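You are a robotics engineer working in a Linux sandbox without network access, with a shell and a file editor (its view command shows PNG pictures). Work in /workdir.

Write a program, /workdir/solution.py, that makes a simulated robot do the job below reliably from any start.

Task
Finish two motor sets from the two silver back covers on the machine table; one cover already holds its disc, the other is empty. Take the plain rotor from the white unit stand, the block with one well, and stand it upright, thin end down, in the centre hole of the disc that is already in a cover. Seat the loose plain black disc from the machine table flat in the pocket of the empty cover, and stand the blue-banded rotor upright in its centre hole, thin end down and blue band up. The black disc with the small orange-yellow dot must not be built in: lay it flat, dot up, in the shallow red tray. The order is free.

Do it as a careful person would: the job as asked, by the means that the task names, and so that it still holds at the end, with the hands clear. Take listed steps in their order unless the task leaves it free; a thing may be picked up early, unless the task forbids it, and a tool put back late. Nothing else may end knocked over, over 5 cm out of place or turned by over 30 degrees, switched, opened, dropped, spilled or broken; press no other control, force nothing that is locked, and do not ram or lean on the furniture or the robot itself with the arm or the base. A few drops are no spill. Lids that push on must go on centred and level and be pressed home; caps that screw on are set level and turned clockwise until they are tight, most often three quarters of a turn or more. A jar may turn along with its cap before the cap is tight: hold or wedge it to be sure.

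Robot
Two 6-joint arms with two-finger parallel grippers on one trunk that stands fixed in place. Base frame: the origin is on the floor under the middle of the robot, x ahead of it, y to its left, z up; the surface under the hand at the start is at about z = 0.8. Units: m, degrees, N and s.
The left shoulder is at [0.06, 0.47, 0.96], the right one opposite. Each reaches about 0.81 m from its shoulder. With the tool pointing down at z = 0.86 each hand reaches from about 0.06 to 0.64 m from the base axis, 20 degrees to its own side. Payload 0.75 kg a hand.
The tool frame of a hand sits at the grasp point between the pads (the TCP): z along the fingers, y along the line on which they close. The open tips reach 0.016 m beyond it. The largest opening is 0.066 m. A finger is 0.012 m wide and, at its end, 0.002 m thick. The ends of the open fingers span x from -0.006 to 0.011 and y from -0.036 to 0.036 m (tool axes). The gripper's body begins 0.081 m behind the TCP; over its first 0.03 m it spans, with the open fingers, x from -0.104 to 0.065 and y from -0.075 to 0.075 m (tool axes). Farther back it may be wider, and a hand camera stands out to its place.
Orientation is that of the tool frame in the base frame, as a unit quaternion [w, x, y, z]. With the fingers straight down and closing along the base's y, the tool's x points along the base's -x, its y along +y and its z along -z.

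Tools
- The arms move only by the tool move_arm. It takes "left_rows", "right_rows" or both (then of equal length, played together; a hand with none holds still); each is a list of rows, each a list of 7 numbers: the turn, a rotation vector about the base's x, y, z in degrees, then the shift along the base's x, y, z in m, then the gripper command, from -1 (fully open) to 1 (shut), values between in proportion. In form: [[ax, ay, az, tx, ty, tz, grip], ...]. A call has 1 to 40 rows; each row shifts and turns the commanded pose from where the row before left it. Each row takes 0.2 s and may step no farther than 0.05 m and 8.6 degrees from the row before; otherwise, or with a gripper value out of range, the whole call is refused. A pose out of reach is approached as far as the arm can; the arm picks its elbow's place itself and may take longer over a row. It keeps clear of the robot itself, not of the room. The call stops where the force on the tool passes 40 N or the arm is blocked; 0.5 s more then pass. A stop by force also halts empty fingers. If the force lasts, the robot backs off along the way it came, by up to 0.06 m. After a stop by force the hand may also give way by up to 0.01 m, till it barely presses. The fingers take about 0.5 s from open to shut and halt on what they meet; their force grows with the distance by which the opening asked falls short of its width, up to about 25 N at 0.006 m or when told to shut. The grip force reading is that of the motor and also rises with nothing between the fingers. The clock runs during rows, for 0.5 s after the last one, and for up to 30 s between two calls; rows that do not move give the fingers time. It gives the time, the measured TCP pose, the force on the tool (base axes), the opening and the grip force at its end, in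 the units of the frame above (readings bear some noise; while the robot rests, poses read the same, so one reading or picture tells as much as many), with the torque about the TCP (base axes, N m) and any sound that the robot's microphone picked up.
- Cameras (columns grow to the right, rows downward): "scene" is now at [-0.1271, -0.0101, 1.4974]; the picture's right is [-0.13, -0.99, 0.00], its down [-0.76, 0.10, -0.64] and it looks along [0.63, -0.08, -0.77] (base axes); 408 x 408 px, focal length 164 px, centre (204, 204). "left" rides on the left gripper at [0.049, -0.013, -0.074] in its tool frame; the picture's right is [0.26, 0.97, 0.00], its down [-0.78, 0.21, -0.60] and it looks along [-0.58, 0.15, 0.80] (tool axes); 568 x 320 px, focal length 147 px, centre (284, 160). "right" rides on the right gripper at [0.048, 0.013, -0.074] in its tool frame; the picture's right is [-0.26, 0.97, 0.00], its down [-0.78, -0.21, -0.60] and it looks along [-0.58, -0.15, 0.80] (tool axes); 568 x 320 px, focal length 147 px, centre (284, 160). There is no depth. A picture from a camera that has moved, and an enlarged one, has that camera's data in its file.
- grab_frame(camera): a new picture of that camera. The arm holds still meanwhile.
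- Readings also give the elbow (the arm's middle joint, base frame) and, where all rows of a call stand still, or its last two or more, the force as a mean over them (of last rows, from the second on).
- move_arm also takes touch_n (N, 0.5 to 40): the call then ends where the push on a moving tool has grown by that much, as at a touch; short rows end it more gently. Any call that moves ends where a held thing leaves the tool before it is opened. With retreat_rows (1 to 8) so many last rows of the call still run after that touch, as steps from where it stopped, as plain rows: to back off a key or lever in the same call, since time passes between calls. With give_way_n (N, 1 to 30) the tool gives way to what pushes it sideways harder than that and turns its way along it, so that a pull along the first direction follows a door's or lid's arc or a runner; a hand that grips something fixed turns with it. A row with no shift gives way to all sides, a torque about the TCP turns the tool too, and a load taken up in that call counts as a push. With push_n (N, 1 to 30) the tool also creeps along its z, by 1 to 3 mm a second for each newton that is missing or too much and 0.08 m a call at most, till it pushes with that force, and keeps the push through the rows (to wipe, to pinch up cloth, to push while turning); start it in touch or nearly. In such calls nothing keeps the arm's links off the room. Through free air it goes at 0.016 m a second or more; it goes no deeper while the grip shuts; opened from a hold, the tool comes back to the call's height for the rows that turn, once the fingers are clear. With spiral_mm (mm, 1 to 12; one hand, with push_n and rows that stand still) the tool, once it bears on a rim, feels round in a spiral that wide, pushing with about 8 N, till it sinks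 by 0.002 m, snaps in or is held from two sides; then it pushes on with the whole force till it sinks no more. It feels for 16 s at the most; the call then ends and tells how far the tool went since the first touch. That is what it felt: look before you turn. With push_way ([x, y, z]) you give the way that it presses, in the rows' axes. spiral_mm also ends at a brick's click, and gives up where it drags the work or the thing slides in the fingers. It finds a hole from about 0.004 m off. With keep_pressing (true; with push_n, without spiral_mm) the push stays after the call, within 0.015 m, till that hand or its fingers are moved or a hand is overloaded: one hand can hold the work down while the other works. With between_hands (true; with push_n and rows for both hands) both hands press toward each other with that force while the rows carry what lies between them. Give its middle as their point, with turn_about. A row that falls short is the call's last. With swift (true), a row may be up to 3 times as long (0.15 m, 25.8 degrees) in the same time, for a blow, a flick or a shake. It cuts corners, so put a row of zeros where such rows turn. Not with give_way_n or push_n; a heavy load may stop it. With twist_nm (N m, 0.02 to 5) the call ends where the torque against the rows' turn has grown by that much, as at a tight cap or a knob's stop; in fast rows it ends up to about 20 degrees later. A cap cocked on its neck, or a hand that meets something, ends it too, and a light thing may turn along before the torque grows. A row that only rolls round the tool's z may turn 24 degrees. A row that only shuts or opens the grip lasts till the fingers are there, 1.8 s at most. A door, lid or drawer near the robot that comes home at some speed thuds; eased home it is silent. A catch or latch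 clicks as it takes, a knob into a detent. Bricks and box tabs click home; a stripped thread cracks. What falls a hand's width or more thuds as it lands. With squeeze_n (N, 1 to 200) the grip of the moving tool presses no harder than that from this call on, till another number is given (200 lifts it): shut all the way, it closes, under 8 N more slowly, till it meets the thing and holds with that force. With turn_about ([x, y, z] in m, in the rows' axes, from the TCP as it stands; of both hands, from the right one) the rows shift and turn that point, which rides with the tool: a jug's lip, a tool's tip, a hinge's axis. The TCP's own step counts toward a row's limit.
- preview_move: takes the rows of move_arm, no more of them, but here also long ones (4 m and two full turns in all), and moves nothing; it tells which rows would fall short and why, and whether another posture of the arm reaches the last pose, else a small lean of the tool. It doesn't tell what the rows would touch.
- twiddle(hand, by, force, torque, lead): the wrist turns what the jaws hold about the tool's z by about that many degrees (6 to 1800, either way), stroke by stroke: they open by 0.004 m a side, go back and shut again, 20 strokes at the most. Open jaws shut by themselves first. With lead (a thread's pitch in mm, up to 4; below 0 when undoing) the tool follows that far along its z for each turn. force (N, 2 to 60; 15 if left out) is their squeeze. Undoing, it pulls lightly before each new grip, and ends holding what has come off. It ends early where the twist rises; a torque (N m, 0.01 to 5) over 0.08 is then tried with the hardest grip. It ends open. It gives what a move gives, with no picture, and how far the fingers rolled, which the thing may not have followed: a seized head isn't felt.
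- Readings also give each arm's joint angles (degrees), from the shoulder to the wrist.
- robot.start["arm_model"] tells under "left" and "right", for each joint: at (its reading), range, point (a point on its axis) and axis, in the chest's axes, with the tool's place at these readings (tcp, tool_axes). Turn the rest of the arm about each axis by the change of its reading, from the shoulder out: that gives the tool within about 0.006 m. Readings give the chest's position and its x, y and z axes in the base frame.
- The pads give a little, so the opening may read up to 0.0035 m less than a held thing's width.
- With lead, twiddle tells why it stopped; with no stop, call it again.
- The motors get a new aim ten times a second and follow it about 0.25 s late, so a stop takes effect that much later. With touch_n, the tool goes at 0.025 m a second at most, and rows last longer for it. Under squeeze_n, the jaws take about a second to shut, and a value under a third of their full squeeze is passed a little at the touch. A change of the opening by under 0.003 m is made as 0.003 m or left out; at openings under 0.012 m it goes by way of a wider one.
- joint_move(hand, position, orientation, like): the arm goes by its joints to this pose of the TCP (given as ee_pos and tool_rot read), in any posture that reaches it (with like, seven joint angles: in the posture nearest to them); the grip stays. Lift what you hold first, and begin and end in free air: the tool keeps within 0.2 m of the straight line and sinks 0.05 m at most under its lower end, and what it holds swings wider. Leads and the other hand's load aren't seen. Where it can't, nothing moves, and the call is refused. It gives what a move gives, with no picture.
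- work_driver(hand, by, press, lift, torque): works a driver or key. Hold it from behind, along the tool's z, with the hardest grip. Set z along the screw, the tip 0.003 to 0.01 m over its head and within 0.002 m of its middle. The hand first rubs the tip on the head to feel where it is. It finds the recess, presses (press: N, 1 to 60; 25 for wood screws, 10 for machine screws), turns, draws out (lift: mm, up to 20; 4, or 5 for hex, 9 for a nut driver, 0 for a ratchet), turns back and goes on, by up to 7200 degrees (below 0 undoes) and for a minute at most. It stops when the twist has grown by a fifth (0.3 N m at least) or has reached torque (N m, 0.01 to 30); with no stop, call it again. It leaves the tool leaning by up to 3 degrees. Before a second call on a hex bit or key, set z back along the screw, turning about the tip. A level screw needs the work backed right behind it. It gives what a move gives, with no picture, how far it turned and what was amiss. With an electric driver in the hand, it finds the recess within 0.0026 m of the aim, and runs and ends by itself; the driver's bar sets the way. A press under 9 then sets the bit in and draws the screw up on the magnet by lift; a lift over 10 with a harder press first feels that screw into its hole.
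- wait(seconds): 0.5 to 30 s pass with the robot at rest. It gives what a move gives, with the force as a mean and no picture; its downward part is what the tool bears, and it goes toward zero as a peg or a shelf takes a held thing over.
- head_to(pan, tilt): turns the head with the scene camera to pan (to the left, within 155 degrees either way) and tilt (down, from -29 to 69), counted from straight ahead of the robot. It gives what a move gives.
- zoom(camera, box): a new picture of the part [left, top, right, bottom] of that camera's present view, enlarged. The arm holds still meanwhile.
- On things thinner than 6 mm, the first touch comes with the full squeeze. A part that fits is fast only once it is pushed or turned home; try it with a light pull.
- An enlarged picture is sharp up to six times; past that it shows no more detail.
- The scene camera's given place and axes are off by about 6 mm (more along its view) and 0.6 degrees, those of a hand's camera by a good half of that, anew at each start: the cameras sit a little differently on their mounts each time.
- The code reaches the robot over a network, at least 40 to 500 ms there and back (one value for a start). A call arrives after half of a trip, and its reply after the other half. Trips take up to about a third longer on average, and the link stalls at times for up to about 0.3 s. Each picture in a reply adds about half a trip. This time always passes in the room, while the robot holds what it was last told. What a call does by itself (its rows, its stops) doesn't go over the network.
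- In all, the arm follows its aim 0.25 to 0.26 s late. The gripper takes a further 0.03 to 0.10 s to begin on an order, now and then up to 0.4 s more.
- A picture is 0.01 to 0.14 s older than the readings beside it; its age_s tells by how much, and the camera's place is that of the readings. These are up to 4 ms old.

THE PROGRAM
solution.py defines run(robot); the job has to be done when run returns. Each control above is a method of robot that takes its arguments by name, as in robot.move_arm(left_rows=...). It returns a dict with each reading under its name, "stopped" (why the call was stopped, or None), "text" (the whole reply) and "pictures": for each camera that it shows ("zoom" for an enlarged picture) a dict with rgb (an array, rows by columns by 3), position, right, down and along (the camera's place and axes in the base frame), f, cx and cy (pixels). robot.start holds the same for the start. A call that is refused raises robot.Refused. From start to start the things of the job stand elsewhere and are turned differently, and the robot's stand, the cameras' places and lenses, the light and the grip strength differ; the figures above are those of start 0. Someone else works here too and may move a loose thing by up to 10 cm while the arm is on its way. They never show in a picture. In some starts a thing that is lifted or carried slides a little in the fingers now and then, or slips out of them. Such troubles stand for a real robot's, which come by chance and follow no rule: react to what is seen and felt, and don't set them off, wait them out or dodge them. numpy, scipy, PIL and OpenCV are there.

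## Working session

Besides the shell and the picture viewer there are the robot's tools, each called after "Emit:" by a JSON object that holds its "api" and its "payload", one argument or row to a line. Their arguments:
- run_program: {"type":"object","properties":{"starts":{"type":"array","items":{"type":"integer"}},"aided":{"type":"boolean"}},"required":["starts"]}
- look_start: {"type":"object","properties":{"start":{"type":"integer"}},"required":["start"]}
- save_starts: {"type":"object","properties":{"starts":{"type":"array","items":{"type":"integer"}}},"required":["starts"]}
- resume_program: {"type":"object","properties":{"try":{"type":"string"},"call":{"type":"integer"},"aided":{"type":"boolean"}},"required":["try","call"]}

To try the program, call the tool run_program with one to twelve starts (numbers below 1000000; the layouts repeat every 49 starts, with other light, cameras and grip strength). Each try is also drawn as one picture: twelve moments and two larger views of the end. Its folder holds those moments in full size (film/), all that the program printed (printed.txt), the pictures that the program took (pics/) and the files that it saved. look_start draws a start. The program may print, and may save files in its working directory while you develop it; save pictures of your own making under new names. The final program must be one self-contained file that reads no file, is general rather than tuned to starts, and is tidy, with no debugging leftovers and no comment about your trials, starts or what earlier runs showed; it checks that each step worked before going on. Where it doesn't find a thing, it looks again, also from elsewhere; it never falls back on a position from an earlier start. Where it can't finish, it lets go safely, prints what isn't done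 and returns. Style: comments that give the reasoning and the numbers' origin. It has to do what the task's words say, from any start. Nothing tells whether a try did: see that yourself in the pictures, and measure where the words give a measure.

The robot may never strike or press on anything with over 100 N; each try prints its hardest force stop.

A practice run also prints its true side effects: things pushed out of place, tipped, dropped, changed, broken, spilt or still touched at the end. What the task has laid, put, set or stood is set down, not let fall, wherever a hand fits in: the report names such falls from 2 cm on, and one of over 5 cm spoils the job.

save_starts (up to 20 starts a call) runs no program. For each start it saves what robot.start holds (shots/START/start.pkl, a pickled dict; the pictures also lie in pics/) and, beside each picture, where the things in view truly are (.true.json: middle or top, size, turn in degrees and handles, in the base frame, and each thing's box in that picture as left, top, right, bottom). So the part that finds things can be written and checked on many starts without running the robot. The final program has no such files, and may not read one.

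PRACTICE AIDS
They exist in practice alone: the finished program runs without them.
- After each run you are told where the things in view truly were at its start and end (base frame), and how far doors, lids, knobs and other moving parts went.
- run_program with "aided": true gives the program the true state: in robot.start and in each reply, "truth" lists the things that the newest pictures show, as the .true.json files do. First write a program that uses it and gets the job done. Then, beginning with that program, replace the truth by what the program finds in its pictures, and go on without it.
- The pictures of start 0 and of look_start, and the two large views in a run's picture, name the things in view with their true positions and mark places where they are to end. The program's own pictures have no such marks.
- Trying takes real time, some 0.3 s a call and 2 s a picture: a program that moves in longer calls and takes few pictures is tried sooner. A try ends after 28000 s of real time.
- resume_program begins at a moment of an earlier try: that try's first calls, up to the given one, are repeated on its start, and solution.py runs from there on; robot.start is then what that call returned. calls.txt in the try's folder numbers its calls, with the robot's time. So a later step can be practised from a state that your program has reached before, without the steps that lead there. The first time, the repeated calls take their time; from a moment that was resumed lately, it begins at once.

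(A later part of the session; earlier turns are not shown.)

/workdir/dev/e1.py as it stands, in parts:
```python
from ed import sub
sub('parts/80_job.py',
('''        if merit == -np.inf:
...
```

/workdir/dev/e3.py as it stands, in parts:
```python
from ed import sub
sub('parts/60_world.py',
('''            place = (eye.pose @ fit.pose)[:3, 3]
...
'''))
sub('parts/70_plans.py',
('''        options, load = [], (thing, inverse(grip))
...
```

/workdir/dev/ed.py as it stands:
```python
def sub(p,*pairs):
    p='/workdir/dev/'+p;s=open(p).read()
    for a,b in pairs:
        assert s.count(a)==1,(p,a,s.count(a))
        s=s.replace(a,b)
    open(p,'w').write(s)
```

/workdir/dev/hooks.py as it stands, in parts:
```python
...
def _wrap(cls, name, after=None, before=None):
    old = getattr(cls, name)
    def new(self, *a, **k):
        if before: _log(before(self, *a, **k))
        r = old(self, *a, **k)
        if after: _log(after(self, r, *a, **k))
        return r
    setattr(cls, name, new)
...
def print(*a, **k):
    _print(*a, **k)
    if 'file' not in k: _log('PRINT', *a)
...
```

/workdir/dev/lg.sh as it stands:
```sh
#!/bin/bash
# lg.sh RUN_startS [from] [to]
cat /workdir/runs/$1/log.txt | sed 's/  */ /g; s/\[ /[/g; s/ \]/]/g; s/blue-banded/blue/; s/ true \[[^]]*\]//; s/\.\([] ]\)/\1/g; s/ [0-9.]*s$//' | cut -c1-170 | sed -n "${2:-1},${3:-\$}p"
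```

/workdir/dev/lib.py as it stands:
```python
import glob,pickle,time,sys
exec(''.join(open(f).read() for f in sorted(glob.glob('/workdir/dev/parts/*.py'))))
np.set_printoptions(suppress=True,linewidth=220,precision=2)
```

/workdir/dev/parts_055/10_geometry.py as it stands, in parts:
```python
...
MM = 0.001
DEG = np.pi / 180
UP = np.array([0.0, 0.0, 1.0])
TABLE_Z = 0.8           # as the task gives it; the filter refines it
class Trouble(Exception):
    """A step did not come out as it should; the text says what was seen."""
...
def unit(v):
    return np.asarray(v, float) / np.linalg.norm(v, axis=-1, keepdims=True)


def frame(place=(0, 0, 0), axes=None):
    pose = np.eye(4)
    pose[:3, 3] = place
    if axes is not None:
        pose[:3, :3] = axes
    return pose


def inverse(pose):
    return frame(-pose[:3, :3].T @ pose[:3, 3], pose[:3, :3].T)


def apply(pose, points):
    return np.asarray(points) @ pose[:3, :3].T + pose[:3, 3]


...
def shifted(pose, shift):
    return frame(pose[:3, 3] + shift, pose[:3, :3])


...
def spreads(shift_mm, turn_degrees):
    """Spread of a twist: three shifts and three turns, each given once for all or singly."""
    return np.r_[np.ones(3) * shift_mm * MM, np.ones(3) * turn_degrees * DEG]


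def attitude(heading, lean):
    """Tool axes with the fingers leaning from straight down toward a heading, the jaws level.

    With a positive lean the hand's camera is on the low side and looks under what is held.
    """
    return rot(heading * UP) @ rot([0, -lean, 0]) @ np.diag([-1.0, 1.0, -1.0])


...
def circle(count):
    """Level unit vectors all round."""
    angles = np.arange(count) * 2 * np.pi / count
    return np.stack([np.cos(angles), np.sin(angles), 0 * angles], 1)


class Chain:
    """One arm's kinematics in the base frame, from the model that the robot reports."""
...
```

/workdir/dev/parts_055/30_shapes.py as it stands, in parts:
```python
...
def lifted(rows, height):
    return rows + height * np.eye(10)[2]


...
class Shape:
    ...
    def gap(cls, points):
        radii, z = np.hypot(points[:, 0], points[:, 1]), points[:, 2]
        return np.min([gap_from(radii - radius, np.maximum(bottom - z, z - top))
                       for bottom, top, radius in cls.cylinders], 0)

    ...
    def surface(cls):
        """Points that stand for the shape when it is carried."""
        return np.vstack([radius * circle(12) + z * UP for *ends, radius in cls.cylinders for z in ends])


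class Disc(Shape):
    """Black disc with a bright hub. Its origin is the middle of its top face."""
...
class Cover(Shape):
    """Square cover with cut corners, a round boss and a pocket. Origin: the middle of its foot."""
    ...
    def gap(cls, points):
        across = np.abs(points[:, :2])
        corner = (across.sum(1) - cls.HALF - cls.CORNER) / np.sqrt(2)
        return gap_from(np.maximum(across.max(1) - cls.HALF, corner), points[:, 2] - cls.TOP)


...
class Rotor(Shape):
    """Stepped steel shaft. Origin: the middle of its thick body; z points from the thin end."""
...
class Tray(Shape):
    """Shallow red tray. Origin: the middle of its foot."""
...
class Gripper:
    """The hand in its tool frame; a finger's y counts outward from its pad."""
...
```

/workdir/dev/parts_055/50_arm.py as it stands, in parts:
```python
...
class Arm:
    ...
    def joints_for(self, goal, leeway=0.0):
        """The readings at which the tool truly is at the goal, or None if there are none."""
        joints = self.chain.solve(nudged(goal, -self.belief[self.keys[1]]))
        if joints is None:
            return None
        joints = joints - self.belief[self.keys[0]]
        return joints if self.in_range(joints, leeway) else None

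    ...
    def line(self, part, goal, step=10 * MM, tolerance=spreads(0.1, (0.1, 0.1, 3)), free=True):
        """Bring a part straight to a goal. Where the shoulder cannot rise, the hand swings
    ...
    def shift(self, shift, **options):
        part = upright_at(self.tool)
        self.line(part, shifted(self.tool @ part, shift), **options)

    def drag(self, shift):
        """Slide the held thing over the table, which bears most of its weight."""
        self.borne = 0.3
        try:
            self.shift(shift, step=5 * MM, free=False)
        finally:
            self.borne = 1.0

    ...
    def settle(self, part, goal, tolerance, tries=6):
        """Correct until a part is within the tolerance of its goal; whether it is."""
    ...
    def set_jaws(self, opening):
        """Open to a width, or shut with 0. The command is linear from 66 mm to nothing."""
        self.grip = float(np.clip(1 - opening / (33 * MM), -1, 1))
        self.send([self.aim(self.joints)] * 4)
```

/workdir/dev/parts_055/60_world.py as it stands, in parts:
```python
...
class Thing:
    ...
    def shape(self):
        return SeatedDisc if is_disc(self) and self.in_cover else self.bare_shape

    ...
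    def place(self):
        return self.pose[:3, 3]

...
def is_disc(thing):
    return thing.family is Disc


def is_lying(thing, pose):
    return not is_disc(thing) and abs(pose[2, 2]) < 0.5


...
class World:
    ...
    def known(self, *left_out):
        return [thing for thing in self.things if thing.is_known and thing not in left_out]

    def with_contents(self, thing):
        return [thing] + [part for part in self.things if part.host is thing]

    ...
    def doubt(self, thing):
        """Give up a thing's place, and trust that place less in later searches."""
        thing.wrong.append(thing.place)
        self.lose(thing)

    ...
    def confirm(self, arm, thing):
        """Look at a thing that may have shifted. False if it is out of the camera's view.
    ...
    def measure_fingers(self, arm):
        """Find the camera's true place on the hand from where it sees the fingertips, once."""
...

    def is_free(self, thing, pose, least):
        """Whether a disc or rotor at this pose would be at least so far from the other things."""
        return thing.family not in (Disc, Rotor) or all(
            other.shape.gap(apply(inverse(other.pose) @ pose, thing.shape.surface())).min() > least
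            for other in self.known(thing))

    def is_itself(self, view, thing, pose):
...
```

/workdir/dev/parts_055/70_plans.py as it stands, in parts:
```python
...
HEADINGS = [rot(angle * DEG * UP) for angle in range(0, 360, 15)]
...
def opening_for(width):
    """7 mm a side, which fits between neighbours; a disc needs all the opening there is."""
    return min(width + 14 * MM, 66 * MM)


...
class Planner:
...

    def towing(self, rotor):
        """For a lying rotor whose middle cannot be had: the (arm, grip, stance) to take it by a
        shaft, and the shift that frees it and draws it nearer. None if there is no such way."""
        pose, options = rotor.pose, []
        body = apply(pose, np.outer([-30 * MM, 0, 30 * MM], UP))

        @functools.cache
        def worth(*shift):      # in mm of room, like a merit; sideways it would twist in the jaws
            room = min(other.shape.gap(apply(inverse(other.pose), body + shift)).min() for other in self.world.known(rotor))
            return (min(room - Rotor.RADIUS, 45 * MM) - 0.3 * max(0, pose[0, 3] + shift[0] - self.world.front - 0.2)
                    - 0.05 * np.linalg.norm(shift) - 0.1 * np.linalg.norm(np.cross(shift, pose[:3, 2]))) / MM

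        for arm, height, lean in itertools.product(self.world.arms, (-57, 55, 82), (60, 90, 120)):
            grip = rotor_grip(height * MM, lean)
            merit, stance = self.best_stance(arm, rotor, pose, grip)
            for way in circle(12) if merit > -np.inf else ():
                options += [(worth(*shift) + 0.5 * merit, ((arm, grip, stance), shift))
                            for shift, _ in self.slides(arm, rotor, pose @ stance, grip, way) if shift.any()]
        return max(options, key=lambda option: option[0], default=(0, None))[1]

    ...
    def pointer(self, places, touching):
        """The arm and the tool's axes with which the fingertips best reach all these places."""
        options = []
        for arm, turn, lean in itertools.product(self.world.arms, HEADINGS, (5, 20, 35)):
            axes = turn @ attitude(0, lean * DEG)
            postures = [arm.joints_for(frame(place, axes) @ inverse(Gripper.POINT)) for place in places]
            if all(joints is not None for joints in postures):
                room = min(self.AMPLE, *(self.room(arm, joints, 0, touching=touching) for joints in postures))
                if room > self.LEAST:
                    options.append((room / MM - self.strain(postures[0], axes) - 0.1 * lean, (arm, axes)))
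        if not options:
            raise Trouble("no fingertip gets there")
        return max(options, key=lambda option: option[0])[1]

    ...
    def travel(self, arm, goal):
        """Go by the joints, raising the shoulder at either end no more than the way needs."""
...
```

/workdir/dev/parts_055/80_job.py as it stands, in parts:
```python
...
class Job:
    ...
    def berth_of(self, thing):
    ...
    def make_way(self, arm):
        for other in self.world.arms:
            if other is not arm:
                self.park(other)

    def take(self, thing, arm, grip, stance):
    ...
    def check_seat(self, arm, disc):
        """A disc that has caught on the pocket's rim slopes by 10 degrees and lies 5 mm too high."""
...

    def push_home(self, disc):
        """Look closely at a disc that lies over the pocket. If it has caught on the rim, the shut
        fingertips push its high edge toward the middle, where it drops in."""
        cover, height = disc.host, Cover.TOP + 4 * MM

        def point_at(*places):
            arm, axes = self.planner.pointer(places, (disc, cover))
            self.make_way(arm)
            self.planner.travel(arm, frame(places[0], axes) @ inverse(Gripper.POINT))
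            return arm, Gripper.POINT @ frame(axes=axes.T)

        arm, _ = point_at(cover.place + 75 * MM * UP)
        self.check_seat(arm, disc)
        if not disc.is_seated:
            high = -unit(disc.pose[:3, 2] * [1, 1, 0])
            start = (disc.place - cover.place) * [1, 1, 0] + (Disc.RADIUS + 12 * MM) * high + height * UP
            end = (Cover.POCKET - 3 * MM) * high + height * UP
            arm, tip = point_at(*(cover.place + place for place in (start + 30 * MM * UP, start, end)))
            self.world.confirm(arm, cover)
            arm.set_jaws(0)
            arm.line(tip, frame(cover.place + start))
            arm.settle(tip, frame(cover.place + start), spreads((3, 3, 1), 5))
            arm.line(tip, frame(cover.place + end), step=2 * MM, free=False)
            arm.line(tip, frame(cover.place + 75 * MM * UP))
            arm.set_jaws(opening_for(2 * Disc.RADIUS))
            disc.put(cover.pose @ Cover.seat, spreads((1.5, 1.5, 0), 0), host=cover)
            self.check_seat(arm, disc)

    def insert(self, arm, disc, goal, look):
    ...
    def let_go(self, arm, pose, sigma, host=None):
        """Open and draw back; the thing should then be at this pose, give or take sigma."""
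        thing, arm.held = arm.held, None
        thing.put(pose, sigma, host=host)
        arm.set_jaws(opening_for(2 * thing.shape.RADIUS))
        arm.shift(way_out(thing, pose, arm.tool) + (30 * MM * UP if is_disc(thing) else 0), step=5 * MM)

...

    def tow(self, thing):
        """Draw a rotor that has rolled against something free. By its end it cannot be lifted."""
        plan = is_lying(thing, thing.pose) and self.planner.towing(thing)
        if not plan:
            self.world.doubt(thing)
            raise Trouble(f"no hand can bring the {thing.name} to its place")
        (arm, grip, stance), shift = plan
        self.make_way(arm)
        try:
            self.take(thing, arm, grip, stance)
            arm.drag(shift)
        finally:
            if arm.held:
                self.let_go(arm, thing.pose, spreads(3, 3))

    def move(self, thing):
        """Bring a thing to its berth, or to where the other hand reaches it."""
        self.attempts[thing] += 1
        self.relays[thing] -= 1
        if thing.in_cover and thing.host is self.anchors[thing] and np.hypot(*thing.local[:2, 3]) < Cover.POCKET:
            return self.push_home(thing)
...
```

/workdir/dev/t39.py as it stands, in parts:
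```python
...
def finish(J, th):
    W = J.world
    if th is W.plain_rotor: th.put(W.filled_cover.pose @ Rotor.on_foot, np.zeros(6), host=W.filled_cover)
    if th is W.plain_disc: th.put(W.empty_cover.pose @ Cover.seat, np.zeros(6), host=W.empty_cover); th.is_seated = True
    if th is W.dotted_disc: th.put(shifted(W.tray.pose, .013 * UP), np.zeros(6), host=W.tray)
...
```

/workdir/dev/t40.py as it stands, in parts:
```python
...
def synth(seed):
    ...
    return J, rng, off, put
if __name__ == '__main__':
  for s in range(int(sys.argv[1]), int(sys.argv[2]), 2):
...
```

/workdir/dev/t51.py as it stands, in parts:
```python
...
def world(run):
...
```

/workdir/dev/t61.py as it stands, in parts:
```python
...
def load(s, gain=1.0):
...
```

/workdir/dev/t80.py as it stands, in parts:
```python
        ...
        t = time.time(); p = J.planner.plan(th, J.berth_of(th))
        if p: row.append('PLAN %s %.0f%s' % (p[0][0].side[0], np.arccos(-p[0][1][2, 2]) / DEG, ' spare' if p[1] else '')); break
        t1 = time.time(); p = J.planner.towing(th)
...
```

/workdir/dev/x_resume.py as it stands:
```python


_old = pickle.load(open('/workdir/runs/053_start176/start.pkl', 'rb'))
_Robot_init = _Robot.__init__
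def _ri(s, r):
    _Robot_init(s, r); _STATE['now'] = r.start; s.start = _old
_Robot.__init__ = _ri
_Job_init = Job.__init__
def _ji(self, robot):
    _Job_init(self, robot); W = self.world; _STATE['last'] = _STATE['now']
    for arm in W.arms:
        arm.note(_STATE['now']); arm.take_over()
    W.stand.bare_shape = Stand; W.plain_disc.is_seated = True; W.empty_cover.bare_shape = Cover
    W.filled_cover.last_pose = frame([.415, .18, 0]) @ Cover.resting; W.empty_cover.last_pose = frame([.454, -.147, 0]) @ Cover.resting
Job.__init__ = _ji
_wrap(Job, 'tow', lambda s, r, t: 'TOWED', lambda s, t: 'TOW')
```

```bash
cd /workdir/dev && cat > /tmp/e.py <<'EOF'
from ed import sub
sub('parts/60_world.py', ('''    def is_free(self, thing, pose, least):
        """Whether a disc or rotor at this pose would be at least so far from the other things."""
        return thing.family not in (Disc, Rotor) or all(
            other.shape.gap(apply(inverse(other.pose) @ pose, thing.shape.surface())).min() > least
            for other in self.known(thing))
''', '''    def room_round(self, thing, points):
        """The least gap between these points and all things but one."""
        return min((other.shape.gap(apply(inverse(other.pose), points)).min() for other in self.known(thing)),
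                   default=np.inf)

    def is_free(self, thing, pose, least):
        """Whether a disc or rotor at this pose would be at least so far from the other things."""
        return thing.family not in (Disc, Rotor) or self.room_round(thing, apply(pose, thing.shape.surface())) > least
'''))
sub('parts/70_plans.py', ('''    def towing(self, rotor):
        """For a lying rotor whose middle cannot be had: the (arm, grip, stance) to take it by a
        shaft, and the shift that frees it and draws it nearer. None if there is no such way."""
        pose, options = rotor.pose, []
        body = apply(pose, np.outer([-30 * MM, 0, 30 * MM], UP))

        @functools.cache
        def worth(*shift):      # in mm of room, like a merit; sideways it would twist in the jaws
            room = min(other.shape.gap(apply(inverse(other.pose), body + shift)).min() for other in self.world.known(rotor))
            return (min(room - Rotor.RADIUS, 45 * MM) - 0.3 * max(0, pose[0, 3] + shift[0] - self.world.front - 0.2)
                    - 0.05 * np.linalg.norm(shift) - 0.1 * np.linalg.norm(np.cross(shift, pose[:3, 2]))) / MM

''', '''    def freedom(self, thing, shift):
        """What a shift over the table is worth, in mm like a merit: finger room, and nearness."""
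        middle = apply(thing.pose, np.outer([0] if is_disc(thing) else [-30 * MM, 0, 30 * MM], UP)) + shift
        room = min(self.world.room_round(thing, middle), 65 * MM)
        return (room - 0.3 * max(0, middle[:, 0].mean() - self.world.front - 0.2) - 0.05 * np.linalg.norm(shift)) / MM

    def hooking(self, disc):
        """For a disc that cannot be gripped: the shift that frees it best, which may be none."""
        rim, shifts = apply(disc.pose, Disc.surface()), [0 * UP]
        least = min(4 * MM, self.world.room_round(disc, rim) - 2 * MM)

        def is_open(shift):
            return self.world.room_round(disc, rim + shift) > least and (rim + shift)[:, 0].min() > self.world.front

        for way in circle(16):
            shifts += itertools.takewhile(is_open, np.outer(np.arange(0.015, 0.1, 0.015), way))
        return max(shifts, key=functools.partial(self.freedom, disc))

    def towing(self, rotor):
        """For a lying rotor whose middle cannot be had: the (arm, grip, stance) to take it by a
        shaft, and the shift that frees it best. None if there is no such way."""
        pose, options = rotor.pose, []

        @functools.cache
        def worth(*shift):      # sideways it would twist in the jaws
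            return self.freedom(rotor, shift) - 0.1 * np.linalg.norm(np.cross(shift, pose[:3, 2])) / MM

'''), ("itertools.product(self.world.arms, HEADINGS, (5, 20, 35))", "itertools.product(self.world.arms, HEADINGS, (5, 20, 35, 45))"))
sub('parts/80_job.py', ('''    def push_home(self, disc):
        """Look closely at a disc that lies over the pocket. If it has caught on the rim, the shut
        fingertips push its high edge toward the middle, where it drops in."""
        cover, height = disc.host, Cover.TOP + 4 * MM

        def point_at(*places):
            arm, axes = self.planner.pointer(places, (disc, cover))
            self.make_way(arm)
            self.planner.travel(arm, frame(places[0], axes) @ inverse(Gripper.POINT))
            return arm, Gripper.POINT @ frame(axes=axes.T)

        arm, _ = point_at(cover.place + 75 * MM * UP)
        self.check_seat(arm, disc)
        if not disc.is_seated:
            high = -unit(disc.pose[:3, 2] * [1, 1, 0])
            start = (disc.place - cover.place) * [1, 1, 0] + (Disc.RADIUS + 12 * MM) * high + height * UP
            end = (Cover.POCKET - 3 * MM) * high + height * UP
            arm, tip = point_at(*(cover.place + place for place in (start + 30 * MM * UP, start, end)))
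            self.world.confirm(arm, cover)
            arm.set_jaws(0)
            arm.line(tip, frame(cover.place + start))
            arm.settle(tip, frame(cover.place + start), spreads((3, 3, 1), 5))
            arm.line(tip, frame(cover.place + end), step=2 * MM, free=False)
            arm.line(tip, frame(cover.place + 75 * MM * UP))
            arm.set_jaws(opening_for(2 * Disc.RADIUS))
            disc.put(cover.pose @ Cover.seat, spreads((1.5, 1.5, 0), 0), host=cover)
            self.check_seat(arm, disc)
''', '''    def point_at(self, thing, *offsets):
        """Bring a hand that reaches all these offsets from a thing to the first of them. Gives the
        arm, and the end of its shut fingers as a level frame."""
        arm, axes = self.planner.pointer(thing.place + offsets, self.world.with_contents(thing))
        self.make_way(arm)
        self.planner.travel(arm, frame(thing.place + offsets[0], axes) @ inverse(Gripper.POINT))
        return arm, Gripper.POINT @ frame(axes=axes.T)

    def stroke(self, thing, start, *onward):
        """Draw the shut fingertips through these offsets from a thing, and off it. Gives the arm."""
        arm, tip = self.point_at(thing, start + 30 * MM * UP, start, *onward)
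        self.world.measure_fingers(arm)
        self.world.confirm(arm, thing)
        arm.set_jaws(0)
        arm.line(tip, frame(thing.place + start))
        arm.settle(tip, frame(thing.place + start), spreads((1.5, 1.5, 1), 5))
        for offset in onward:
            arm.line(tip, frame(thing.place + offset), step=2 * MM, free=False)
        arm.line(tip, frame(thing.place + onward[-1] + 45 * MM * UP))
        arm.set_jaws(opening_for(2 * Disc.RADIUS))
        return arm

    def push_home(self, disc):
        """Look closely at a disc that lies over the pocket. If it has caught on the rim, the shut
        fingertips push its high edge toward the middle, where it drops in."""
        cover, height = disc.host, (Cover.TOP + 4 * MM) * UP
        self.check_seat(self.point_at(cover, 75 * MM * UP)[0], disc)
        if not disc.is_seated:
            high = -unit(disc.pose[:3, 2] * [1, 1, 0])
            start = (disc.place - cover.place) * [1, 1, 0] + (Disc.RADIUS + 12 * MM) * high
            arm = self.stroke(cover, start + height, (Cover.POCKET - 3 * MM) * high + height)
            disc.put(cover.pose @ Cover.seat, spreads((1.5, 1.5, 0), 0), host=cover)
            self.check_seat(arm, disc)
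'''), ('''    def tow(self, thing):
        """Draw a rotor that has rolled against something free. By its end it cannot be lifted."""
        plan = is_lying(thing, thing.pose) and self.planner.towing(thing)
        if not plan:
            self.world.doubt(thing)
            raise Trouble(f"no hand can bring the {thing.name} to its place")
        (arm, grip, stance), shift = plan
        self.make_way(arm)
        try:
            self.take(thing, arm, grip, stance)
            arm.drag(shift)
        finally:
            if arm.held:
                self.let_go(arm, thing.pose, spreads(3, 3))
''', '''    def tow(self, thing):
        """Draw a thing that lies against something, or too far out, to where it can be gripped:
        a disc with the fingertips in its bore, a rotor by a shaft, by which it cannot be lifted."""
        if is_disc(thing) and thing.lowest < TABLE_Z + 8 * MM and (shift := self.planner.hooking(thing)).any():
            arm = self.stroke(thing, 6 * MM * UP, -6 * MM * UP, shift - 6 * MM * UP)
            thing.put(shifted(thing.pose, shift), spreads((4, 4, 1), (3, 3, 0)), host=thing.host)
            self.world.confirm(arm, thing)
        elif is_lying(thing, thing.pose) and (plan := self.planner.towing(thing)):
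            (arm, grip, stance), shift = plan
            self.make_way(arm)
            try:
                self.take(thing, arm, grip, stance)
                arm.drag(shift)
            finally:
                if arm.held:
                    self.let_go(arm, thing.pose, spreads(3, 3))
        else:
            self.world.doubt(thing)
            raise Trouble(f"no hand can bring the {thing.name} to its place")
'''))
EOF
cp /tmp/e.py ./_e.py && python3 _e.py && rm _e.py && ./build.sh && cat > t81.py <<'EOF'
from t40 import *
if __name__ == '__main__':
  for s in range(int(sys.argv[1]), int(sys.argv[2]), 2):
    J, rng, off, put = synth(s); W = J.world; th = W.dotted_disc
    for t in J.anchors:
        if t is th: break
        finish(J, t)
    lim = Tray.HALF - Tray.WALL - Disc.RADIUS; xy = np.clip(rng.uniform(-1.6, 1.6, 2) * lim, -lim, lim)
    th.put(W.tray.pose @ frame((*xy, .013)), np.zeros(6), host=W.tray)
    row = ['tray %.0f disc %s in %s' % (W.tray.place[0] / MM, (th.place[:2] / MM).round(), (xy / MM).round())]
    for k in range(3):
        t = time.time(); p = J.planner.plan(th, J.berth_of(th))
        if p: row.append('PLAN %s %.0f%s' % (p[0][0].side[0], np.arccos(-p[0][1][2, 2]) / DEG, ' spare' if p[1] else '')); break
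        t1 = time.time(); shift = J.planner.hooking(th)
        if not shift.any(): row.append('STUCK'); break
        try: arm, axes = J.planner.pointer(th.place + (36 * MM * UP, 6 * MM * UP, -6 * MM * UP, shift - 6 * MM * UP), [th])
        except Trouble: row.append('NOTIP'); break
        row.append('hook %s l%.0f %s (%.0f+%.0fs)' % (arm.side[0], np.arccos(-axes[2, 2]) / DEG, (shift[:2] / MM).round(), t1 - t, time.time() - t1)); th.put(shifted(th.pose, shift), np.zeros(6), host=W.tray)
    else: row.append('LOOP')
    print(s, ' | '.join(row), flush=True)
EOF
export OMP_NUM_THREADS=1; (timeout 500 python3 t81.py 0 50 > /tmp/a.txt 2>&1 & timeout 500 python3 t81.py 1 50 > /tmp/b.txt 2>&1; wait); cat /tmp/a.txt /tmp/b.txt
```

```text
0 tray 687 disc [ 731. -277.] in [44.  5.] | PLAN r 35
2 tray 690 disc [ 715. -278.] in [ 24. -10.] | PLAN r 35
4 tray 711 disc [ 751. -195.] in [ 24. -39.] | NOTIP
6 tray 644 disc [ 585. -261.] in [44. 39.] | hook r l5 [45.  0.] (2+0s) | PLAN r 15
8 tray 759 disc [ 786. -266.] in [-44.  39.] | NOTIP
10 tray 681 disc [ 735. -166.] in [ 44. -35.] | PLAN r 45
12 tray 755 disc [ 749. -362.] in [-34. -11.] | hook r l35 [ 0. 30.] (1+0s) | PLAN r 45
14 tray 646 disc [ 635. -149.] in [-39.  19.] | PLAN r 35
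16 tray 703 disc [ 655. -284.] in [27. 39.] | PLAN r 25
18 tray 732 disc [ 751. -214.] in [44. 39.] | hook r l45 [-23. -55.] (1+0s) | PLAN r 35
20 tray 706 disc [ 656. -299.] in [ 44. -39.] | hook r l20 [ 42. -42.] (1+0s) | PLAN r 25
22 tray 680 disc [ 664. -244.] in [-24. -36.] | PLAN r 25
24 tray 651 disc [ 697. -336.] in [-44.  38.] | PLAN r 45
26 tray 683 disc [ 646. -280.] in [  3. -38.] | PLAN r 15
28 tray 748 disc [ 704. -193.] in [-44.   2.] | PLAN r 45
30 tray 653 disc [ 664. -323.] in [-16.  -3.] | PLAN r 15
32 tray 717 disc [ 708. -269.] in [ 44. -12.] | hook r l35 [ -0. -45.] (1+0s) | PLAN r 25
34 tray 697 disc [ 639. -337.] in [ 44. -39.] | hook r l20 [55. 23.] (1+0s) | PLAN r 25
36 tray 650 disc [ 633. -223.] in [ 44. -36.] | hook r l20 [ 23. -55.] (1+0s) | PLAN r 15
38 tray 635 disc [ 636. -221.] in [-15. -12.] | PLAN r 25
40 tray 729 disc [ 702. -227.] in [-44. -39.] | NOTIP
42 tray 654 disc [ 633. -220.] in [44. -7.] | PLAN r 25
44 tray 686 disc [ 636. -343.] in [-43. -39.] | hook r l20 [32. 32.] (1+0s) | PLAN r 15
46 tray 668 disc [ 720. -211.] in [-44.  29.] | PLAN r 45
48 tray 670 disc [ 641. -215.] in [-28. -39.] | PLAN r 25
1 tray 705 disc [ 737. -316.] in [ 41. -25.] | PLAN r 45
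3 tray 684 disc [ 688. -316.] in [12. 30.] | PLAN r 25
5 tray 741 disc [ 692. -170.] in [44. 39.] | NOTIP
7 tray 750 disc [ 720. -186.] in [44. 37.] | NOTIP
9 tray 639 disc [ 686. -234.] in [44. 39.] | hook r l35 [-42.  42.] (1+0s) | PLAN r 25
11 tray 660 disc [ 636. -343.] in [-32. -39.] | PLAN r 5
13 tray 746 disc [ 707. -195.] in [-9. 39.] | PLAN r 45
15 tray 742 disc [ 795. -241.] in [ 44. -39.] | NOTIP
17 tray 676 disc [ 617. -195.] in [44. 39.] | hook r l20 [45.  0.] (1+0s) | PLAN r 35
19 tray 753 disc [ 746. -281.] in [-10.  -7.] | PLAN r 45
21 tray 671 disc [ 615. -179.] in [-41.  39.] | hook r l20 [ 42. -17.] (1+0s) | PLAN r 25
23 tray 674 disc [ 686. -254.] in [ -6. -25.] | PLAN r 35
25 tray 660 disc [ 638. -321.] in [18. 13.] | PLAN r 15
27 tray 641 disc [ 644. -180.] in [ 44. -25.] | PLAN r 35
29 tray 711 disc [ 690. -261.] in [44. 17.] | PLAN r 35
31 tray 667 disc [ 709. -190.] in [-41. -10.] | PLAN r 35
33 tray 717 disc [ 757. -248.] in [-22. -39.] | PLAN r 45
35 tray 656 disc [ 621. -189.] in [-44.  23.] | PLAN r 15
37 tray 676 disc [ 714. -200.] in [-44.  26.] | PLAN r 45
39 tray 714 disc [ 760. -304.] in [-38. -35.] | PLAN r 45
41 tray 737 disc [ 742. -217.] in [-10.  12.] | PLAN r 45
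43 tray 664 disc [ 639. -267.] in [-32. -10.] | PLAN r 25
45 tray 713 disc [ 751. -225.] in [ 4. 39.] | PLAN r 45
47 tray 685 disc [ 712. -169.] in [44. 14.] | PLAN r 45
49 tray 669 disc [ 673. -203.] in [-44. -39.] | hook r l35 [ -0. -60.] (1+0s) | PLAN r 25
```

```bash
cd /workdir/dev && cat > t82.py <<'EOF'
from t40 import *
for s in (4, 8, 40, 5, 7, 15):
    J, rng, off, put = synth(s); W = J.world; th = W.dotted_disc; P = J.planner
    for t in J.anchors:
        if t is th: break
        finish(J, t)
    lim = Tray.HALF - Tray.WALL - Disc.RADIUS; xy = np.clip(rng.uniform(-1.6, 1.6, 2) * lim, -lim, lim)
    th.put(W.tray.pose @ frame((*xy, .013)), np.zeros(6), host=W.tray); shift = P.hooking(th); arm = W.arms[0]; row = []
    places = th.place + (36 * MM * UP, 6 * MM * UP, -6 * MM * UP, shift - 6 * MM * UP)
    for lean in range(20, 61, 5):
        best = -99
        for turn in HEADINGS:
            axes = turn @ attitude(0, lean * DEG); q = [arm.joints_for(frame(p, axes) @ inverse(Gripper.POINT)) for p in places]
            if all(j is not None for j in q): best = max(best, min(P.room(arm, j, 0, touching=[th]) for j in q) / MM)
        row.append('%d:%.0f' % (lean, best))
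    print(s, (th.place[:2] / MM).round(), (shift / MM).round(), *row)
EOF
OMP_NUM_THREADS=1 python3 t82.py
```

```text
4 [ 751. -195.] [-42.  17.   0.] 20:-99 25:-99 30:-99 35:-99 40:-99 45:-99 50:-15 55:-99 60:-26
8 [ 786. -266.] [-23. -55.   0.] 20:-99 25:-99 30:-99 35:-99 40:-99 45:-99 50:-99 55:-99 60:-26
40 [ 702. -227.] [23. 55.  0.] 20:-99 25:-99 30:-99 35:-99 40:-1 45:-5 50:-7 55:-17 60:-26
5 [ 692. -170.] [ 42. -42.   0.] 20:-99 25:-99 30:-99 35:-99 40:-1 45:-5 50:-7 55:-17 60:-26
7 [ 720. -186.] [ 23. -55.   0.] 20:-99 25:-99 30:-99 35:-99 40:-1 45:-5 50:-7 55:-17 60:-26
15 [ 795. -241.] [-55.  23.   0.] 20:-99 25:-99 30:-99 35:-99 40:-99 45:-99 50:-99 55:-99 60:-99
```

```bash
cd /workdir/dev && python3 - <<'EOF'
from ed import sub
sub('parts/70_plans.py', ("(5, 20, 35, 45))", "(5, 20, 30, 40))"))
EOF
sed -e 's/053_start176/056_start183/' -e 's/\[.454, -.147, 0\]/[.431, -.178, 0]/' -e 's/W.stand.bare_shape = Stand;/W.stand.bare_shape = Stand; W.dotted_disc.may_be_flipped = True;/' x_resume.py > x_resume2.py; cat >> x_resume2.py <<'EOF'
_wrap(Job, 'stroke', lambda s, r, *a: 'STROKED', lambda s, t, *a: 'STROKE %s' % (np.array(a) / MM).round().tolist())
EOF
./build.sh x_resume2.py; sed -n '112,117p' ../runs/056_start183/calls.txt
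```

```text
112 233.1 s zoom
113 240.2 s move_arm
114 242.0 s move_arm
115 248.1 s move_arm
116 248.6 s grab_frame
117 249.2 s zoom
```

Emit:
{"api": "resume_program", "payload": {
  "try": "056_start183",
  "call": 115,
  "aided": true
}}

```text
start 183: the program ran to its end; ended at 669 s after 186 calls; force stops 0; side effects: reject tray was pushed out of place; picture: runs/057_start183/film.png
truly, at the start (base frame, m): rotor middle [0.477, 0.015, 0.912], turned -90.0 degrees; inertia disc bore top [0.415, 0.18, 0.798], turned -102.0 degrees; inertia disc middle [0.303, -0.297, 0.804], turned -127.0 degrees; back cover pocket top [0.431, -0.178, 0.813], turned 138.0 degrees; blue banded rotor middle [0.455, -0.302, 0.82], turned -90.0 degrees; inertia disc bore top [0.303, -0.297, 0.785], turned 56.0 degrees; test disc middle [0.297, 0.025, 0.806], turned 21.0 degrees; red reject tray top [0.69, -0.286, 0.803], turned 29.0 degrees; arbor press ram middle [0.66, -0.5, 1.123], slid to 0.0 (shut 0.0, open 0.039); bench scale middle [0.41, -0.5, 0.809], turned -90.0 degrees; back cover middle [0.431, -0.178, 0.812], turned 140.0 degrees; bench scale tare button middle [0.324, -0.555, 0.819], slid to -0.0 (shut 0.0, open 0.002); top drawer middle [0.436, 0.576, 0.637], slid to 0.0 (shut 0.0, open 0.34); arbor press lever middle [0.666, -0.545, 1.228], turned to -0.0 degrees (shut 0.0, open 90.0); red reject tray middle [0.69, -0.286, 0.815], turned 29.0 degrees
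truly, at the end (base frame, m): rotor middle [0.417, 0.179, 0.88], turned -174.0 degrees; inertia disc bore top [0.417, 0.179, 0.798], turned -102.0 degrees; inertia disc middle [0.431, -0.177, 0.817], turned -116.0 degrees; back cover pocket top [0.431, -0.178, 0.813], turned 138.0 degrees; blue banded rotor middle [0.431, -0.177, 0.88], turned 84.0 degrees; inertia disc bore top [0.431, -0.177, 0.798], turned 67.0 degrees; test disc middle [0.718, -0.322, 0.81], turned -61.0 degrees; red reject tray top [0.737, -0.31, 0.803], turned 38.0 degrees; bench scale tare button middle [0.324, -0.555, 0.819], slid to -0.0 (shut 0.0, open 0.002); bench scale middle [0.41, -0.5, 0.809], turned -90.0 degrees; gauge measure button middle [0.345, -0.718, 0.842], slid to -0.0 (shut 0.0, open 0.004); arbor press ram middle [0.66, -0.5, 1.123], slid to 0.0 (shut 0.0, open 0.039); inertia disc middle [0.417, 0.179, 0.817], turned -90.0 degrees; back cover middle [0.416, 0.179, 0.812], turned -90.0 degrees; back cover middle [0.431, -0.178, 0.812], turned 140.0 degrees; gauge probe middle [0.4, -0.794, 0.955], slid to -0.0 (shut 0.0, open 0.06)
truly, parts that move: arbor press ram slides from 0 (shut) to 39 (open) mm: 0 at the start, 0 to 0 on the way, 0 at the end; bench scale tare button slides from 0 (shut) to 2 (open) mm: -0 at the start, -0 to -0 on the way, -0 at the end; top drawer slides from 0 (shut) to 340 (open) mm: 0 at the start, 0 to 0 on the way, 0 at the end; arbor press lever turns from 0 (shut) to 90 (open) degrees: -0 at the start, -0 to -0 on the way, -0 at the end; gauge measure button slides from 0 (shut) to 4 (open) mm: -0 at the start, -0 to -0 on the way, -0 at the end; gauge probe slides from 0 (shut) to 60 (open) mm: -0 at the start, -0 to -0 on the way,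 -0 at the end; red emergency stop slides from 0 (shut) to 8 (open) mm: 0 at the start, 0 to 0 on the way, 0 at the end; press power switch turns from 0 (shut) to 90 (open) degrees: 90 at the start, 90 to 90 on the way, 90 at the end
the right arm stopped: stopped in row 9 (right hand): the held thing left the tool; the commanded pose is now the measured one
the dotted disc is not in the fingers, which read 0 mm
the left hand cannot set the dotted disc down there
```

```bash
cd /workdir/dev && ./lg.sh 057_start183 | grep -v -E "scene (stand|filled|empty|plain|blue)|fingers (left|right)|right (stand|filled|empty|plain|built)" | cut -c1-180 | awk '/TAKE blue/{exit} 1' | head -170
```

```text
 0.0 c11 find stand Stand at [484.3 15.7 834] tilt 0.0
 0.0 c11 find tray Tray at [737.3 -304.7 815] tilt 0.1
 0.0 c11 find filled cover FullCover err [2.6 -1.2 -0] tilt 0.0/0
 0.0 c11 find empty cover Cover err [4 -1.8 -0] tilt 0.0/0
 0.0 c11 v001 scene built-in disc FAIL f1037 sup 0.38 n 15 sur 0.8 err [1.1 -0.7 0.5] tilt 0.0/0
 0.0 c11 find dotted disc Disc err [7.1 0.7 0.8] tilt 0.1/177
 0.0 c11 find blue rotor BlueRotor err [2.7 -0.6 0] tilt 90.0/90
 0.0 c11 find plain rotor Rotor err [1.1 0.2 0] tilt 0.1/0
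 0.0 c11 STOCK done [1, 1, 0, 0]
 0.0 c11 TOW
 0.0 c11 STROKE [[0.0, 0.0, 6.0], [-0.0, -0.0, -6.0], [-23.0, -55.0, -6.0]]
 299.9 c13 travel right to [742 -252.3 861.6] miss [-0.8 -1.1 3.6 -0.2 -0.4 -0] q [18.3 59.6 38.7 -3.5 41.6 4.9] zero [0 0 0 0 0 0]
 299.9 c14 v003 right dotted disc ok f147 sup 0.94 n 98 sur 0.7 err [1.9 -1.3 1.4] tilt 2.0/177
 302.8 c15 jaws 0 -> 0.0
 305.0 c16 line miss [-2.7 -0.3 -3.5 0.3 0.2] F [6 2 0] over -1.2
 306.8 c17 edge miss [-1.8 -0.8 -2 -0.1 -0.1] F [7 2 0]
 308.5 c18 edge miss [-1.1 -0.2 -2.4 0.2 -0.4] F [-2 1 -2]
 310.3 c19 edge miss [-0.3 0.3 -1 0.3 -0.6] F [-4 -2 -2]
 312.1 c20 edge miss [-0.1 1 -0.5 0.2 -0.8] F [15 5 0]
 315.0 c21 line miss [2.1 0.9 4.9 -0.2 -0.5] F [6 2 1] over -1.1
 323.1 c22 line miss [0.8 4.1 6.3 0 -0.9] F [4 2 1] over -1.7
 325.5 c23 line miss [-0.8 -0.6 -2.3 -0.3 0.2] F [2 1 0] over -1.8
 327.3 c24 jaws 66 -> 66.0
 327.3 c24 STROKED
 327.3 c25 v004 right dotted disc ok f303 sup 1.00 n 104 sur 1.5 err [3.4 -3.7 1.5] tilt 1.9/177
 327.3 c25 TOWED
 327.3 c25 TAKE dotted disc right lean 35
 330.5 c26 jaws 66 -> 66.0
 336.5 c27 travel right to [717.9 -304.3 888.7] miss [-2.7 -1.5 -8.9 -0.3 1 0.1] q [10.9 54.1 42.6 15.2 54.5 -28] zero [-0.5 0.4 -0.1 0.2 -0.5 -0]
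 336.5 c28 v005 right dotted disc ok f396 sup 1.00 n 104 sur 1.8 err [3.1 -2.9 1.5] tilt 2.4/177
 339.9 c29 line miss [0.2 0.2 -0.5 0.1 0.2] F [8 1 -2] over -1.4
 339.9 c30 v006 right dotted disc ok f464 sup 1.00 n 104 sur 1.0 err [3 -4.5 1.5] tilt 2.8/177
 342.9 c31 line miss [-0.9 -0.8 2.3 -0.2 -0.1] F [-21 -3 -2] over -1.4
 342.9 c32 v007 right dotted disc ok f492 sup 1.00 n 104 sur 0.8 err [3.2 -4.3 1.4] tilt 2.7/177
 345.7 c33 edge miss [1.8 -0 3.2 0.5 -1] F [17 3 -1]
 347.5 c34 edge miss [-1.5 -0.6 -2.3 0.4 -0.3] F [-2 0 -1]
 349.3 c35 edge miss [2.5 0.5 3.2 0.8 -1.2] F [18 3 0]
 351.0 c36 edge miss [-0.3 -1.2 0.2 -0.5 -0.4] F [-6 -3 -2]
 352.8 c37 edge miss [-0.5 1.2 0.5 -0.2 -0.3] F [13 3 1]
 354.6 c38 edge miss [-0.3 -0.5 0.1 -0.5 -0.3] F [4 1 -1]
 356.3 c39 jaws 0 -> 59.2
 356.3 c40 v008 right dotted disc HELD ok f499 sup 0.99 n 91 sur 0.3 err [2.8 -5.3 1.4] tilt 2.5/177
 356.3 c40 taken; grip error [-0.3 0.1 0.6 -0.5 0.2 0]
 356.3 c40 SET dotted disc
 360.6 c41 line miss [0.1 0.1 4.1 0.1 -0.3] F [-24 -5 -4] over -0.5
 360.6 c42 v009 right dotted disc HELD ok f523 sup 0.92 n 85 sur 0.4 err [3.6 -5 1] tilt 2.0/177
 360.6 c43 FACEUP False
 360.6 c43 TURN dotted disc right
 360.6 c43 relieved q [11.4 53.9 46.5 14.1 49.2 -27.5] over -0.5 limit 10.7
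 365.2 c44 PRINT the right arm stopped: stopped in row 9 (right hand): the held thing left the tool; the commanded pose is now the measured one
 365.2 c44 PRINT the dotted disc is not in the fingers, which read 0 mm
 367.1 c45 jaws 14 -> 13.9
 375.4 c46 travel right to [330 -440 1040] miss [0.5 -3 -8.7 -0.6 0.7 -0.2] q [6.4 -15.9 112 -0.1 84.9 7.5] zero [-0.3 0.2 0.1 -0.4 -0.6 -1.3]
 375.4 c55 v011 scene tray ok f1037 sup 0.88 n 69 sur 4.6 err [6.4 -6.3 0] tilt 0.1/0
 375.4 c55 find dotted disc Disc err [-15.6 3.9 13.2] tilt 29.2/149
 375.4 c55 STOCK done [1, 1, 0, 0]
 375.4 c55 TAKE dotted disc right lean 35
 391.0 c56 jaws 66 -> 65.5
 398.8 c57 travel right to [650.7 -186.2 900.6] miss [0.1 -1.1 -3.6 -0.4 0.2 -0] q [28 44.7 57.8 -9.3 45.2 -35.2] zero [-0.4 0.2 0.1 -0.4 -0.6 -1.2]
 398.8 c58 v016 right dotted disc ok f224 sup 0.90 n 94 sur 2.8 err [-1.6 0.2 1.4] tilt 30.5/149
 402.7 c59 line miss [-0.4 -1 -1.2 -0.1 -0.1] F [5 2 -3] over -1.6
 402.7 c60 v017 right dotted disc ok f231 sup 0.94 n 98 sur 1.2 err [0.4 0.5 1.5] tilt 30.5/149
 405.3 c61 edge miss [-0.7 0.6 -0.4 -0.2 -0.5] F [20 11 0]
 407.4 c62 line miss [-0.6 2.3 0.8 0 0] F [1 1 -2] over -1.5
 407.4 c63 v018 right dotted disc ok f223 sup 0.94 n 94 sur 0.9 err [0.8 0.8 1.3] tilt 30.4/149
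 410.0 c64 edge miss [0.3 -0 1.9 0.1 -0] F [16 8 0]
 411.8 c65 edge miss [-0.3 -0.4 -0.5 0.1 -0.1] F [-2 -1 -3]
 413.6 c66 jaws 0 -> 59.2
 413.6 c67 v019 right dotted disc HELD ok f501 sup 0.91 n 84 sur 0.5 err [1.9 0.7 1.1] tilt 29.9/149
 413.6 c67 taken; grip error [-0.2 0.1 0.4 -0.3 0.3 0]
 413.6 c67 SET dotted disc
 418.3 c68 line miss [0.1 -0.7 0.5 0 0.1] F [1 1 -2] over -0.6
 418.3 c69 v020 right dotted disc HELD ok f522 sup 0.96 n 88 sur 0.1 err [1.1 0.7 1.5] tilt 29.7/150
 418.3 c70 FACEUP False
 418.3 c70 TURN dotted disc right
 418.3 c70 relieved q [24 50.5 52.2 -8.7 43.5 -36.7] over -0.6 limit 10.7
 428.0 c71 travel right to [480.1 -10.2 1106.2] miss [0.2 -0.7 1.6 -0 0.2 0] q [35 34.1 46.5 47.3 69.2 120.6] zero [-0 0.3 0 -0.5 -0.8 -1.6]
 428.0 c72 v021 right dotted disc HELD ok f523 sup 0.93 n 86 sur 0.2 err [4.5 -4.4 -4.8] tilt 89.8/90
 428.0 c72 TAKE dotted disc left lean 25
 430.7 c73 jaws 66 -> 66.0
 438.8 c74 travel left to [475.6 83.7 1100.9] miss [-0 0.3 -0.4 0.1 0.2 0.1] q [31.8 12.5 105 125.2 41.9 -43.1] zero [0 0 0 0 0 0]
 438.8 c75 v022 left dotted disc HELD ok f176 sup 0.88 n 91 sur 1.0 err [1.7 -0.4 -4.6] tilt 89.2/90
 438.8 c76 v023 left stand ok f176 sup 0.93 n 39 sur 1.7 err [0.8 2 -0.1] tilt 0.1/0
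 438.8 c76 v024 left dotted disc HELD ok f176 sup 0.88 n 92 sur 0.4 err [2.2 -0.7 -2.2] tilt 90.2/90
 438.8 c77 v025 left empty cover ok f475 sup 0.83 n 59 sur 1.9 err [1.1 0.8 -0.1] tilt 0.1/0
 438.8 c77 v026 left plain disc ok f475 sup 0.93 n 37 sur 1.1 err [1.3 1.3 0.3] tilt 0.1/0
 444.3 c78 line miss [1.4 1.7 -1 -0.1 -0] F [2 0 -2] over -4.2
 444.3 c79 v027 left dotted disc HELD ok f475 sup 0.84 n 87 sur 1.2 err [2.2 1.8 -0.8] tilt 90.6/90
 447.1 c80 edge miss [0.3 -0.3 0.1 0.2 -0] F [2 0 -1]
 449.3 c81 line miss [-0.2 -1.3 -1.1 0.2 0] F [-1 3 -4] over -4.0
 449.3 c82 v028 left dotted disc HELD ok f499 sup 0.80 n 81 sur 0.5 err [2.2 2.3 -0.9] tilt 90.6/90
 451.8 c83 edge miss [-0.7 0.3 0.3 -0.2 -0] F [0 1 -2]
 453.6 c84 jaws 0 -> 59.3
 453.6 c85 v029 left dotted disc HELD ok f482 sup 0.87 n 80 sur 0.3 err [2.1 2.4 -0.3] tilt 90.8/91
 453.6 c85 taken; grip error [-0.3 0 0.1 -0 0.2 -0]
 456.2 c86 jaws 66 -> 66.0
 460.1 c87 line miss [-0.9 0.9 -3.3 -0.2 0.3] F [10 5 4] over -3.1
 466.7 c88 travel right to [330 -440 1040] miss [0 -0.4 -0.7 0.1 0.6 0] q [6 -16.4 111.3 0.2 86.2 8.2] zero [0.1 0.4 -0.4 0 -0.5 -2.2]
 466.7 c88 TURNED
 466.7 c88 SET dotted disc
 466.7 c89 v030 left dotted disc HELD ok f503 sup 0.96 n 88 sur 0.2 err [1.7 2.1 -0.5] tilt 90.7/90
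 466.7 c89 PRINT the left hand cannot set the dotted disc down there
 466.7 c89 ASIDE dotted disc None
 466.7 c89 relieved q [40.3 17.6 96 129 32.7 -44.2] over -3.1 limit 10.7
 476.0 c90 travel left to [336.9 -116.3 854.3] miss [0.1 -0.1 2.1 0.1 0.1 -0.3] q [66 51.6 50.3 -4 52.9 4.4] zero [-0.7 -0.1 0.2 1.5 0.5 1.7]
 476.0 c91 v031 left empty cover ok f772 sup 0.88 n 37 sur 1.1 err [1.6 0.8 -0.1] tilt 0.1/0
 476.0 c91 v032 left plain disc ok f772 sup 0.95 n 38 sur 1.0 err [1.6 0.9 0.3] tilt 0.1/0
 476.0 c92 v033 left stand ok f247 sup 0.97 n 36 sur 2.2 err [1.2 0.8 -0.1] tilt 0.0/0
 476.0 c92 v034 left dotted disc HELD ok f247 sup 1.00 n 90 sur 1.0 err [0.6 -0.6 0.4] tilt 0.3/1
 479.9 c93 line miss [-1 -1.1 0.7 0 0.2] F [3 -7 0] over -0.6
 482.5 c94 line miss [0.3 -2.2 4.3 -0.6 -0.3] F [11 -25 1] over -0.6
 484.3 c95 jaws 66 -> 66.0
 487.9 c96 line miss [-0.3 0.4 2.7 -0.1 -0] F [-8 18 -4] over -1.7
 496.4 c97 travel left to [330 440 1040] miss [0.4 -1.5 -2.4 0.2 0.2 0] q [7.4 -15.9 111.2 -1.6 84.6 4.9] zero [-0.6 -0.1 0.1 1.4 0.4 1.9]
 496.4 c106 v036 scene tray ok f1037 sup 1.00 n 78 sur 1.1 err [2.6 1.9 0.1] tilt 0.2/0
 496.4 c106 v039 scene dotted disc ok f1037 sup 1.00 n 104 sur 0.5 err [0.5 0.3 -0.1] tilt 0.0/0
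 496.4 c106 STOCK done [1, 1, 0, 0]
```

```bash
cd /workdir/dev && ls ../runs/056_start183/film ../runs/056_start183/pics | head -40; cat > t83.py <<'EOF'
from lib import *
import pickle, sys
run = sys.argv[1]; st = pickle.load(open(f'../runs/{run}/start.pkl', 'rb')); M = pickle.load(open(f'../runs/{run}/moves.pkl', 'rb'))
np.set_printoptions(suppress=True, precision=1, linewidth=200)
for m in M:
    if int(sys.argv[2]) <= m['call'] <= int(sys.argv[3]):
        c = Chain(st, m['side']); print(m['call'], m['side'], m['mass'], len(m['path']), c.pose(m['path'][0])[:3, 3] / MM, '->', c.pose(m['after'])[:3, 3] / MM, m['path'][0] / DEG)
EOF
python3 t83.py 056_start183 108 116; python3 t83.py 057_start183 38 47; cat sl.sh
```

```text
../runs/056_start183/film:
00_0s.png
01_48s.png
02_75s.png
03_107s.png
04_139s.png
05_179s.png
06_212s.png
07_265s.png
08_332s.png
09_415s.png
10_464s.png
11_529s.png

../runs/056_start183/pics:
000_left.json
000_left.png
000_right.json
000_right.png
000_scene.json
000_scene.png
002_zoom.json
002_zoom.png
005_zoom.json
005_zoom.png
006_scene.json
006_scene.png
007_zoom.json
007_zoom.png
008_zoom.json
008_zoom.png
009_zoom.json
009_zoom.png
010_zoom.json
010_zoom.png
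011_zoom.json
011_zoom.png
012_zoom.json
012_zoom.png
013_zoom.json
108 right 0 2 [299.5  20.7 819.4] -> [298.8  20.3 818.7] [ 59.8  35.9  87.8  19.5  36.8 -40.1]
111 right 0.15 10 [298.6  20.8 819.1] -> [297.5  21.1 857.3] [ 60.1  35.8  87.8  18.3  36.7 -38.6]
115 right 0 23 [ 635.1 -308.5 1195.6] -> [ 329.6 -437.3 1039.6] [16.3 17.6 56.  -2.2 52.3  5.5]
38 right 0 2 [ 713.  -298.9  826.8] -> [ 713.2 -300.5  826.4] [ 11.5  56.9  48.2  15.3  45.1 -28.7]
41 right 0.15 10 [ 713.8 -300.1  826.8] -> [ 713.7 -300.1  865.9] [ 11.5  56.9  48.4  14.8  44.8 -28.5]
46 right 0 34 [ 682.8 -224.3  922.5] -> [ 328.3 -440.3 1033. ] [16.5 48.7 47.1 21.3 53.3  4.4]
#!/bin/bash
for d in "$@"; do r=$(basename $d); [ -f $d/log.txt ] && ./lg.sh $r | awk -v r=$r '/TAKE/{n=$4" "$5} /taken/{t=$1;m=""} / line miss| travel |relieved| edge | dip /{m=m substr($3,1,1)} /left the tool|has slid|not in the fingers/{ if($1!=last && ($0 ~ /left the tool|has slid/ || prev !~ /provoked|left the tool/)) {print r, n, "dt", $1-t, m, $9,$10,$11; last=$1}} {prev=$0}'; done | cut -c1-100
```

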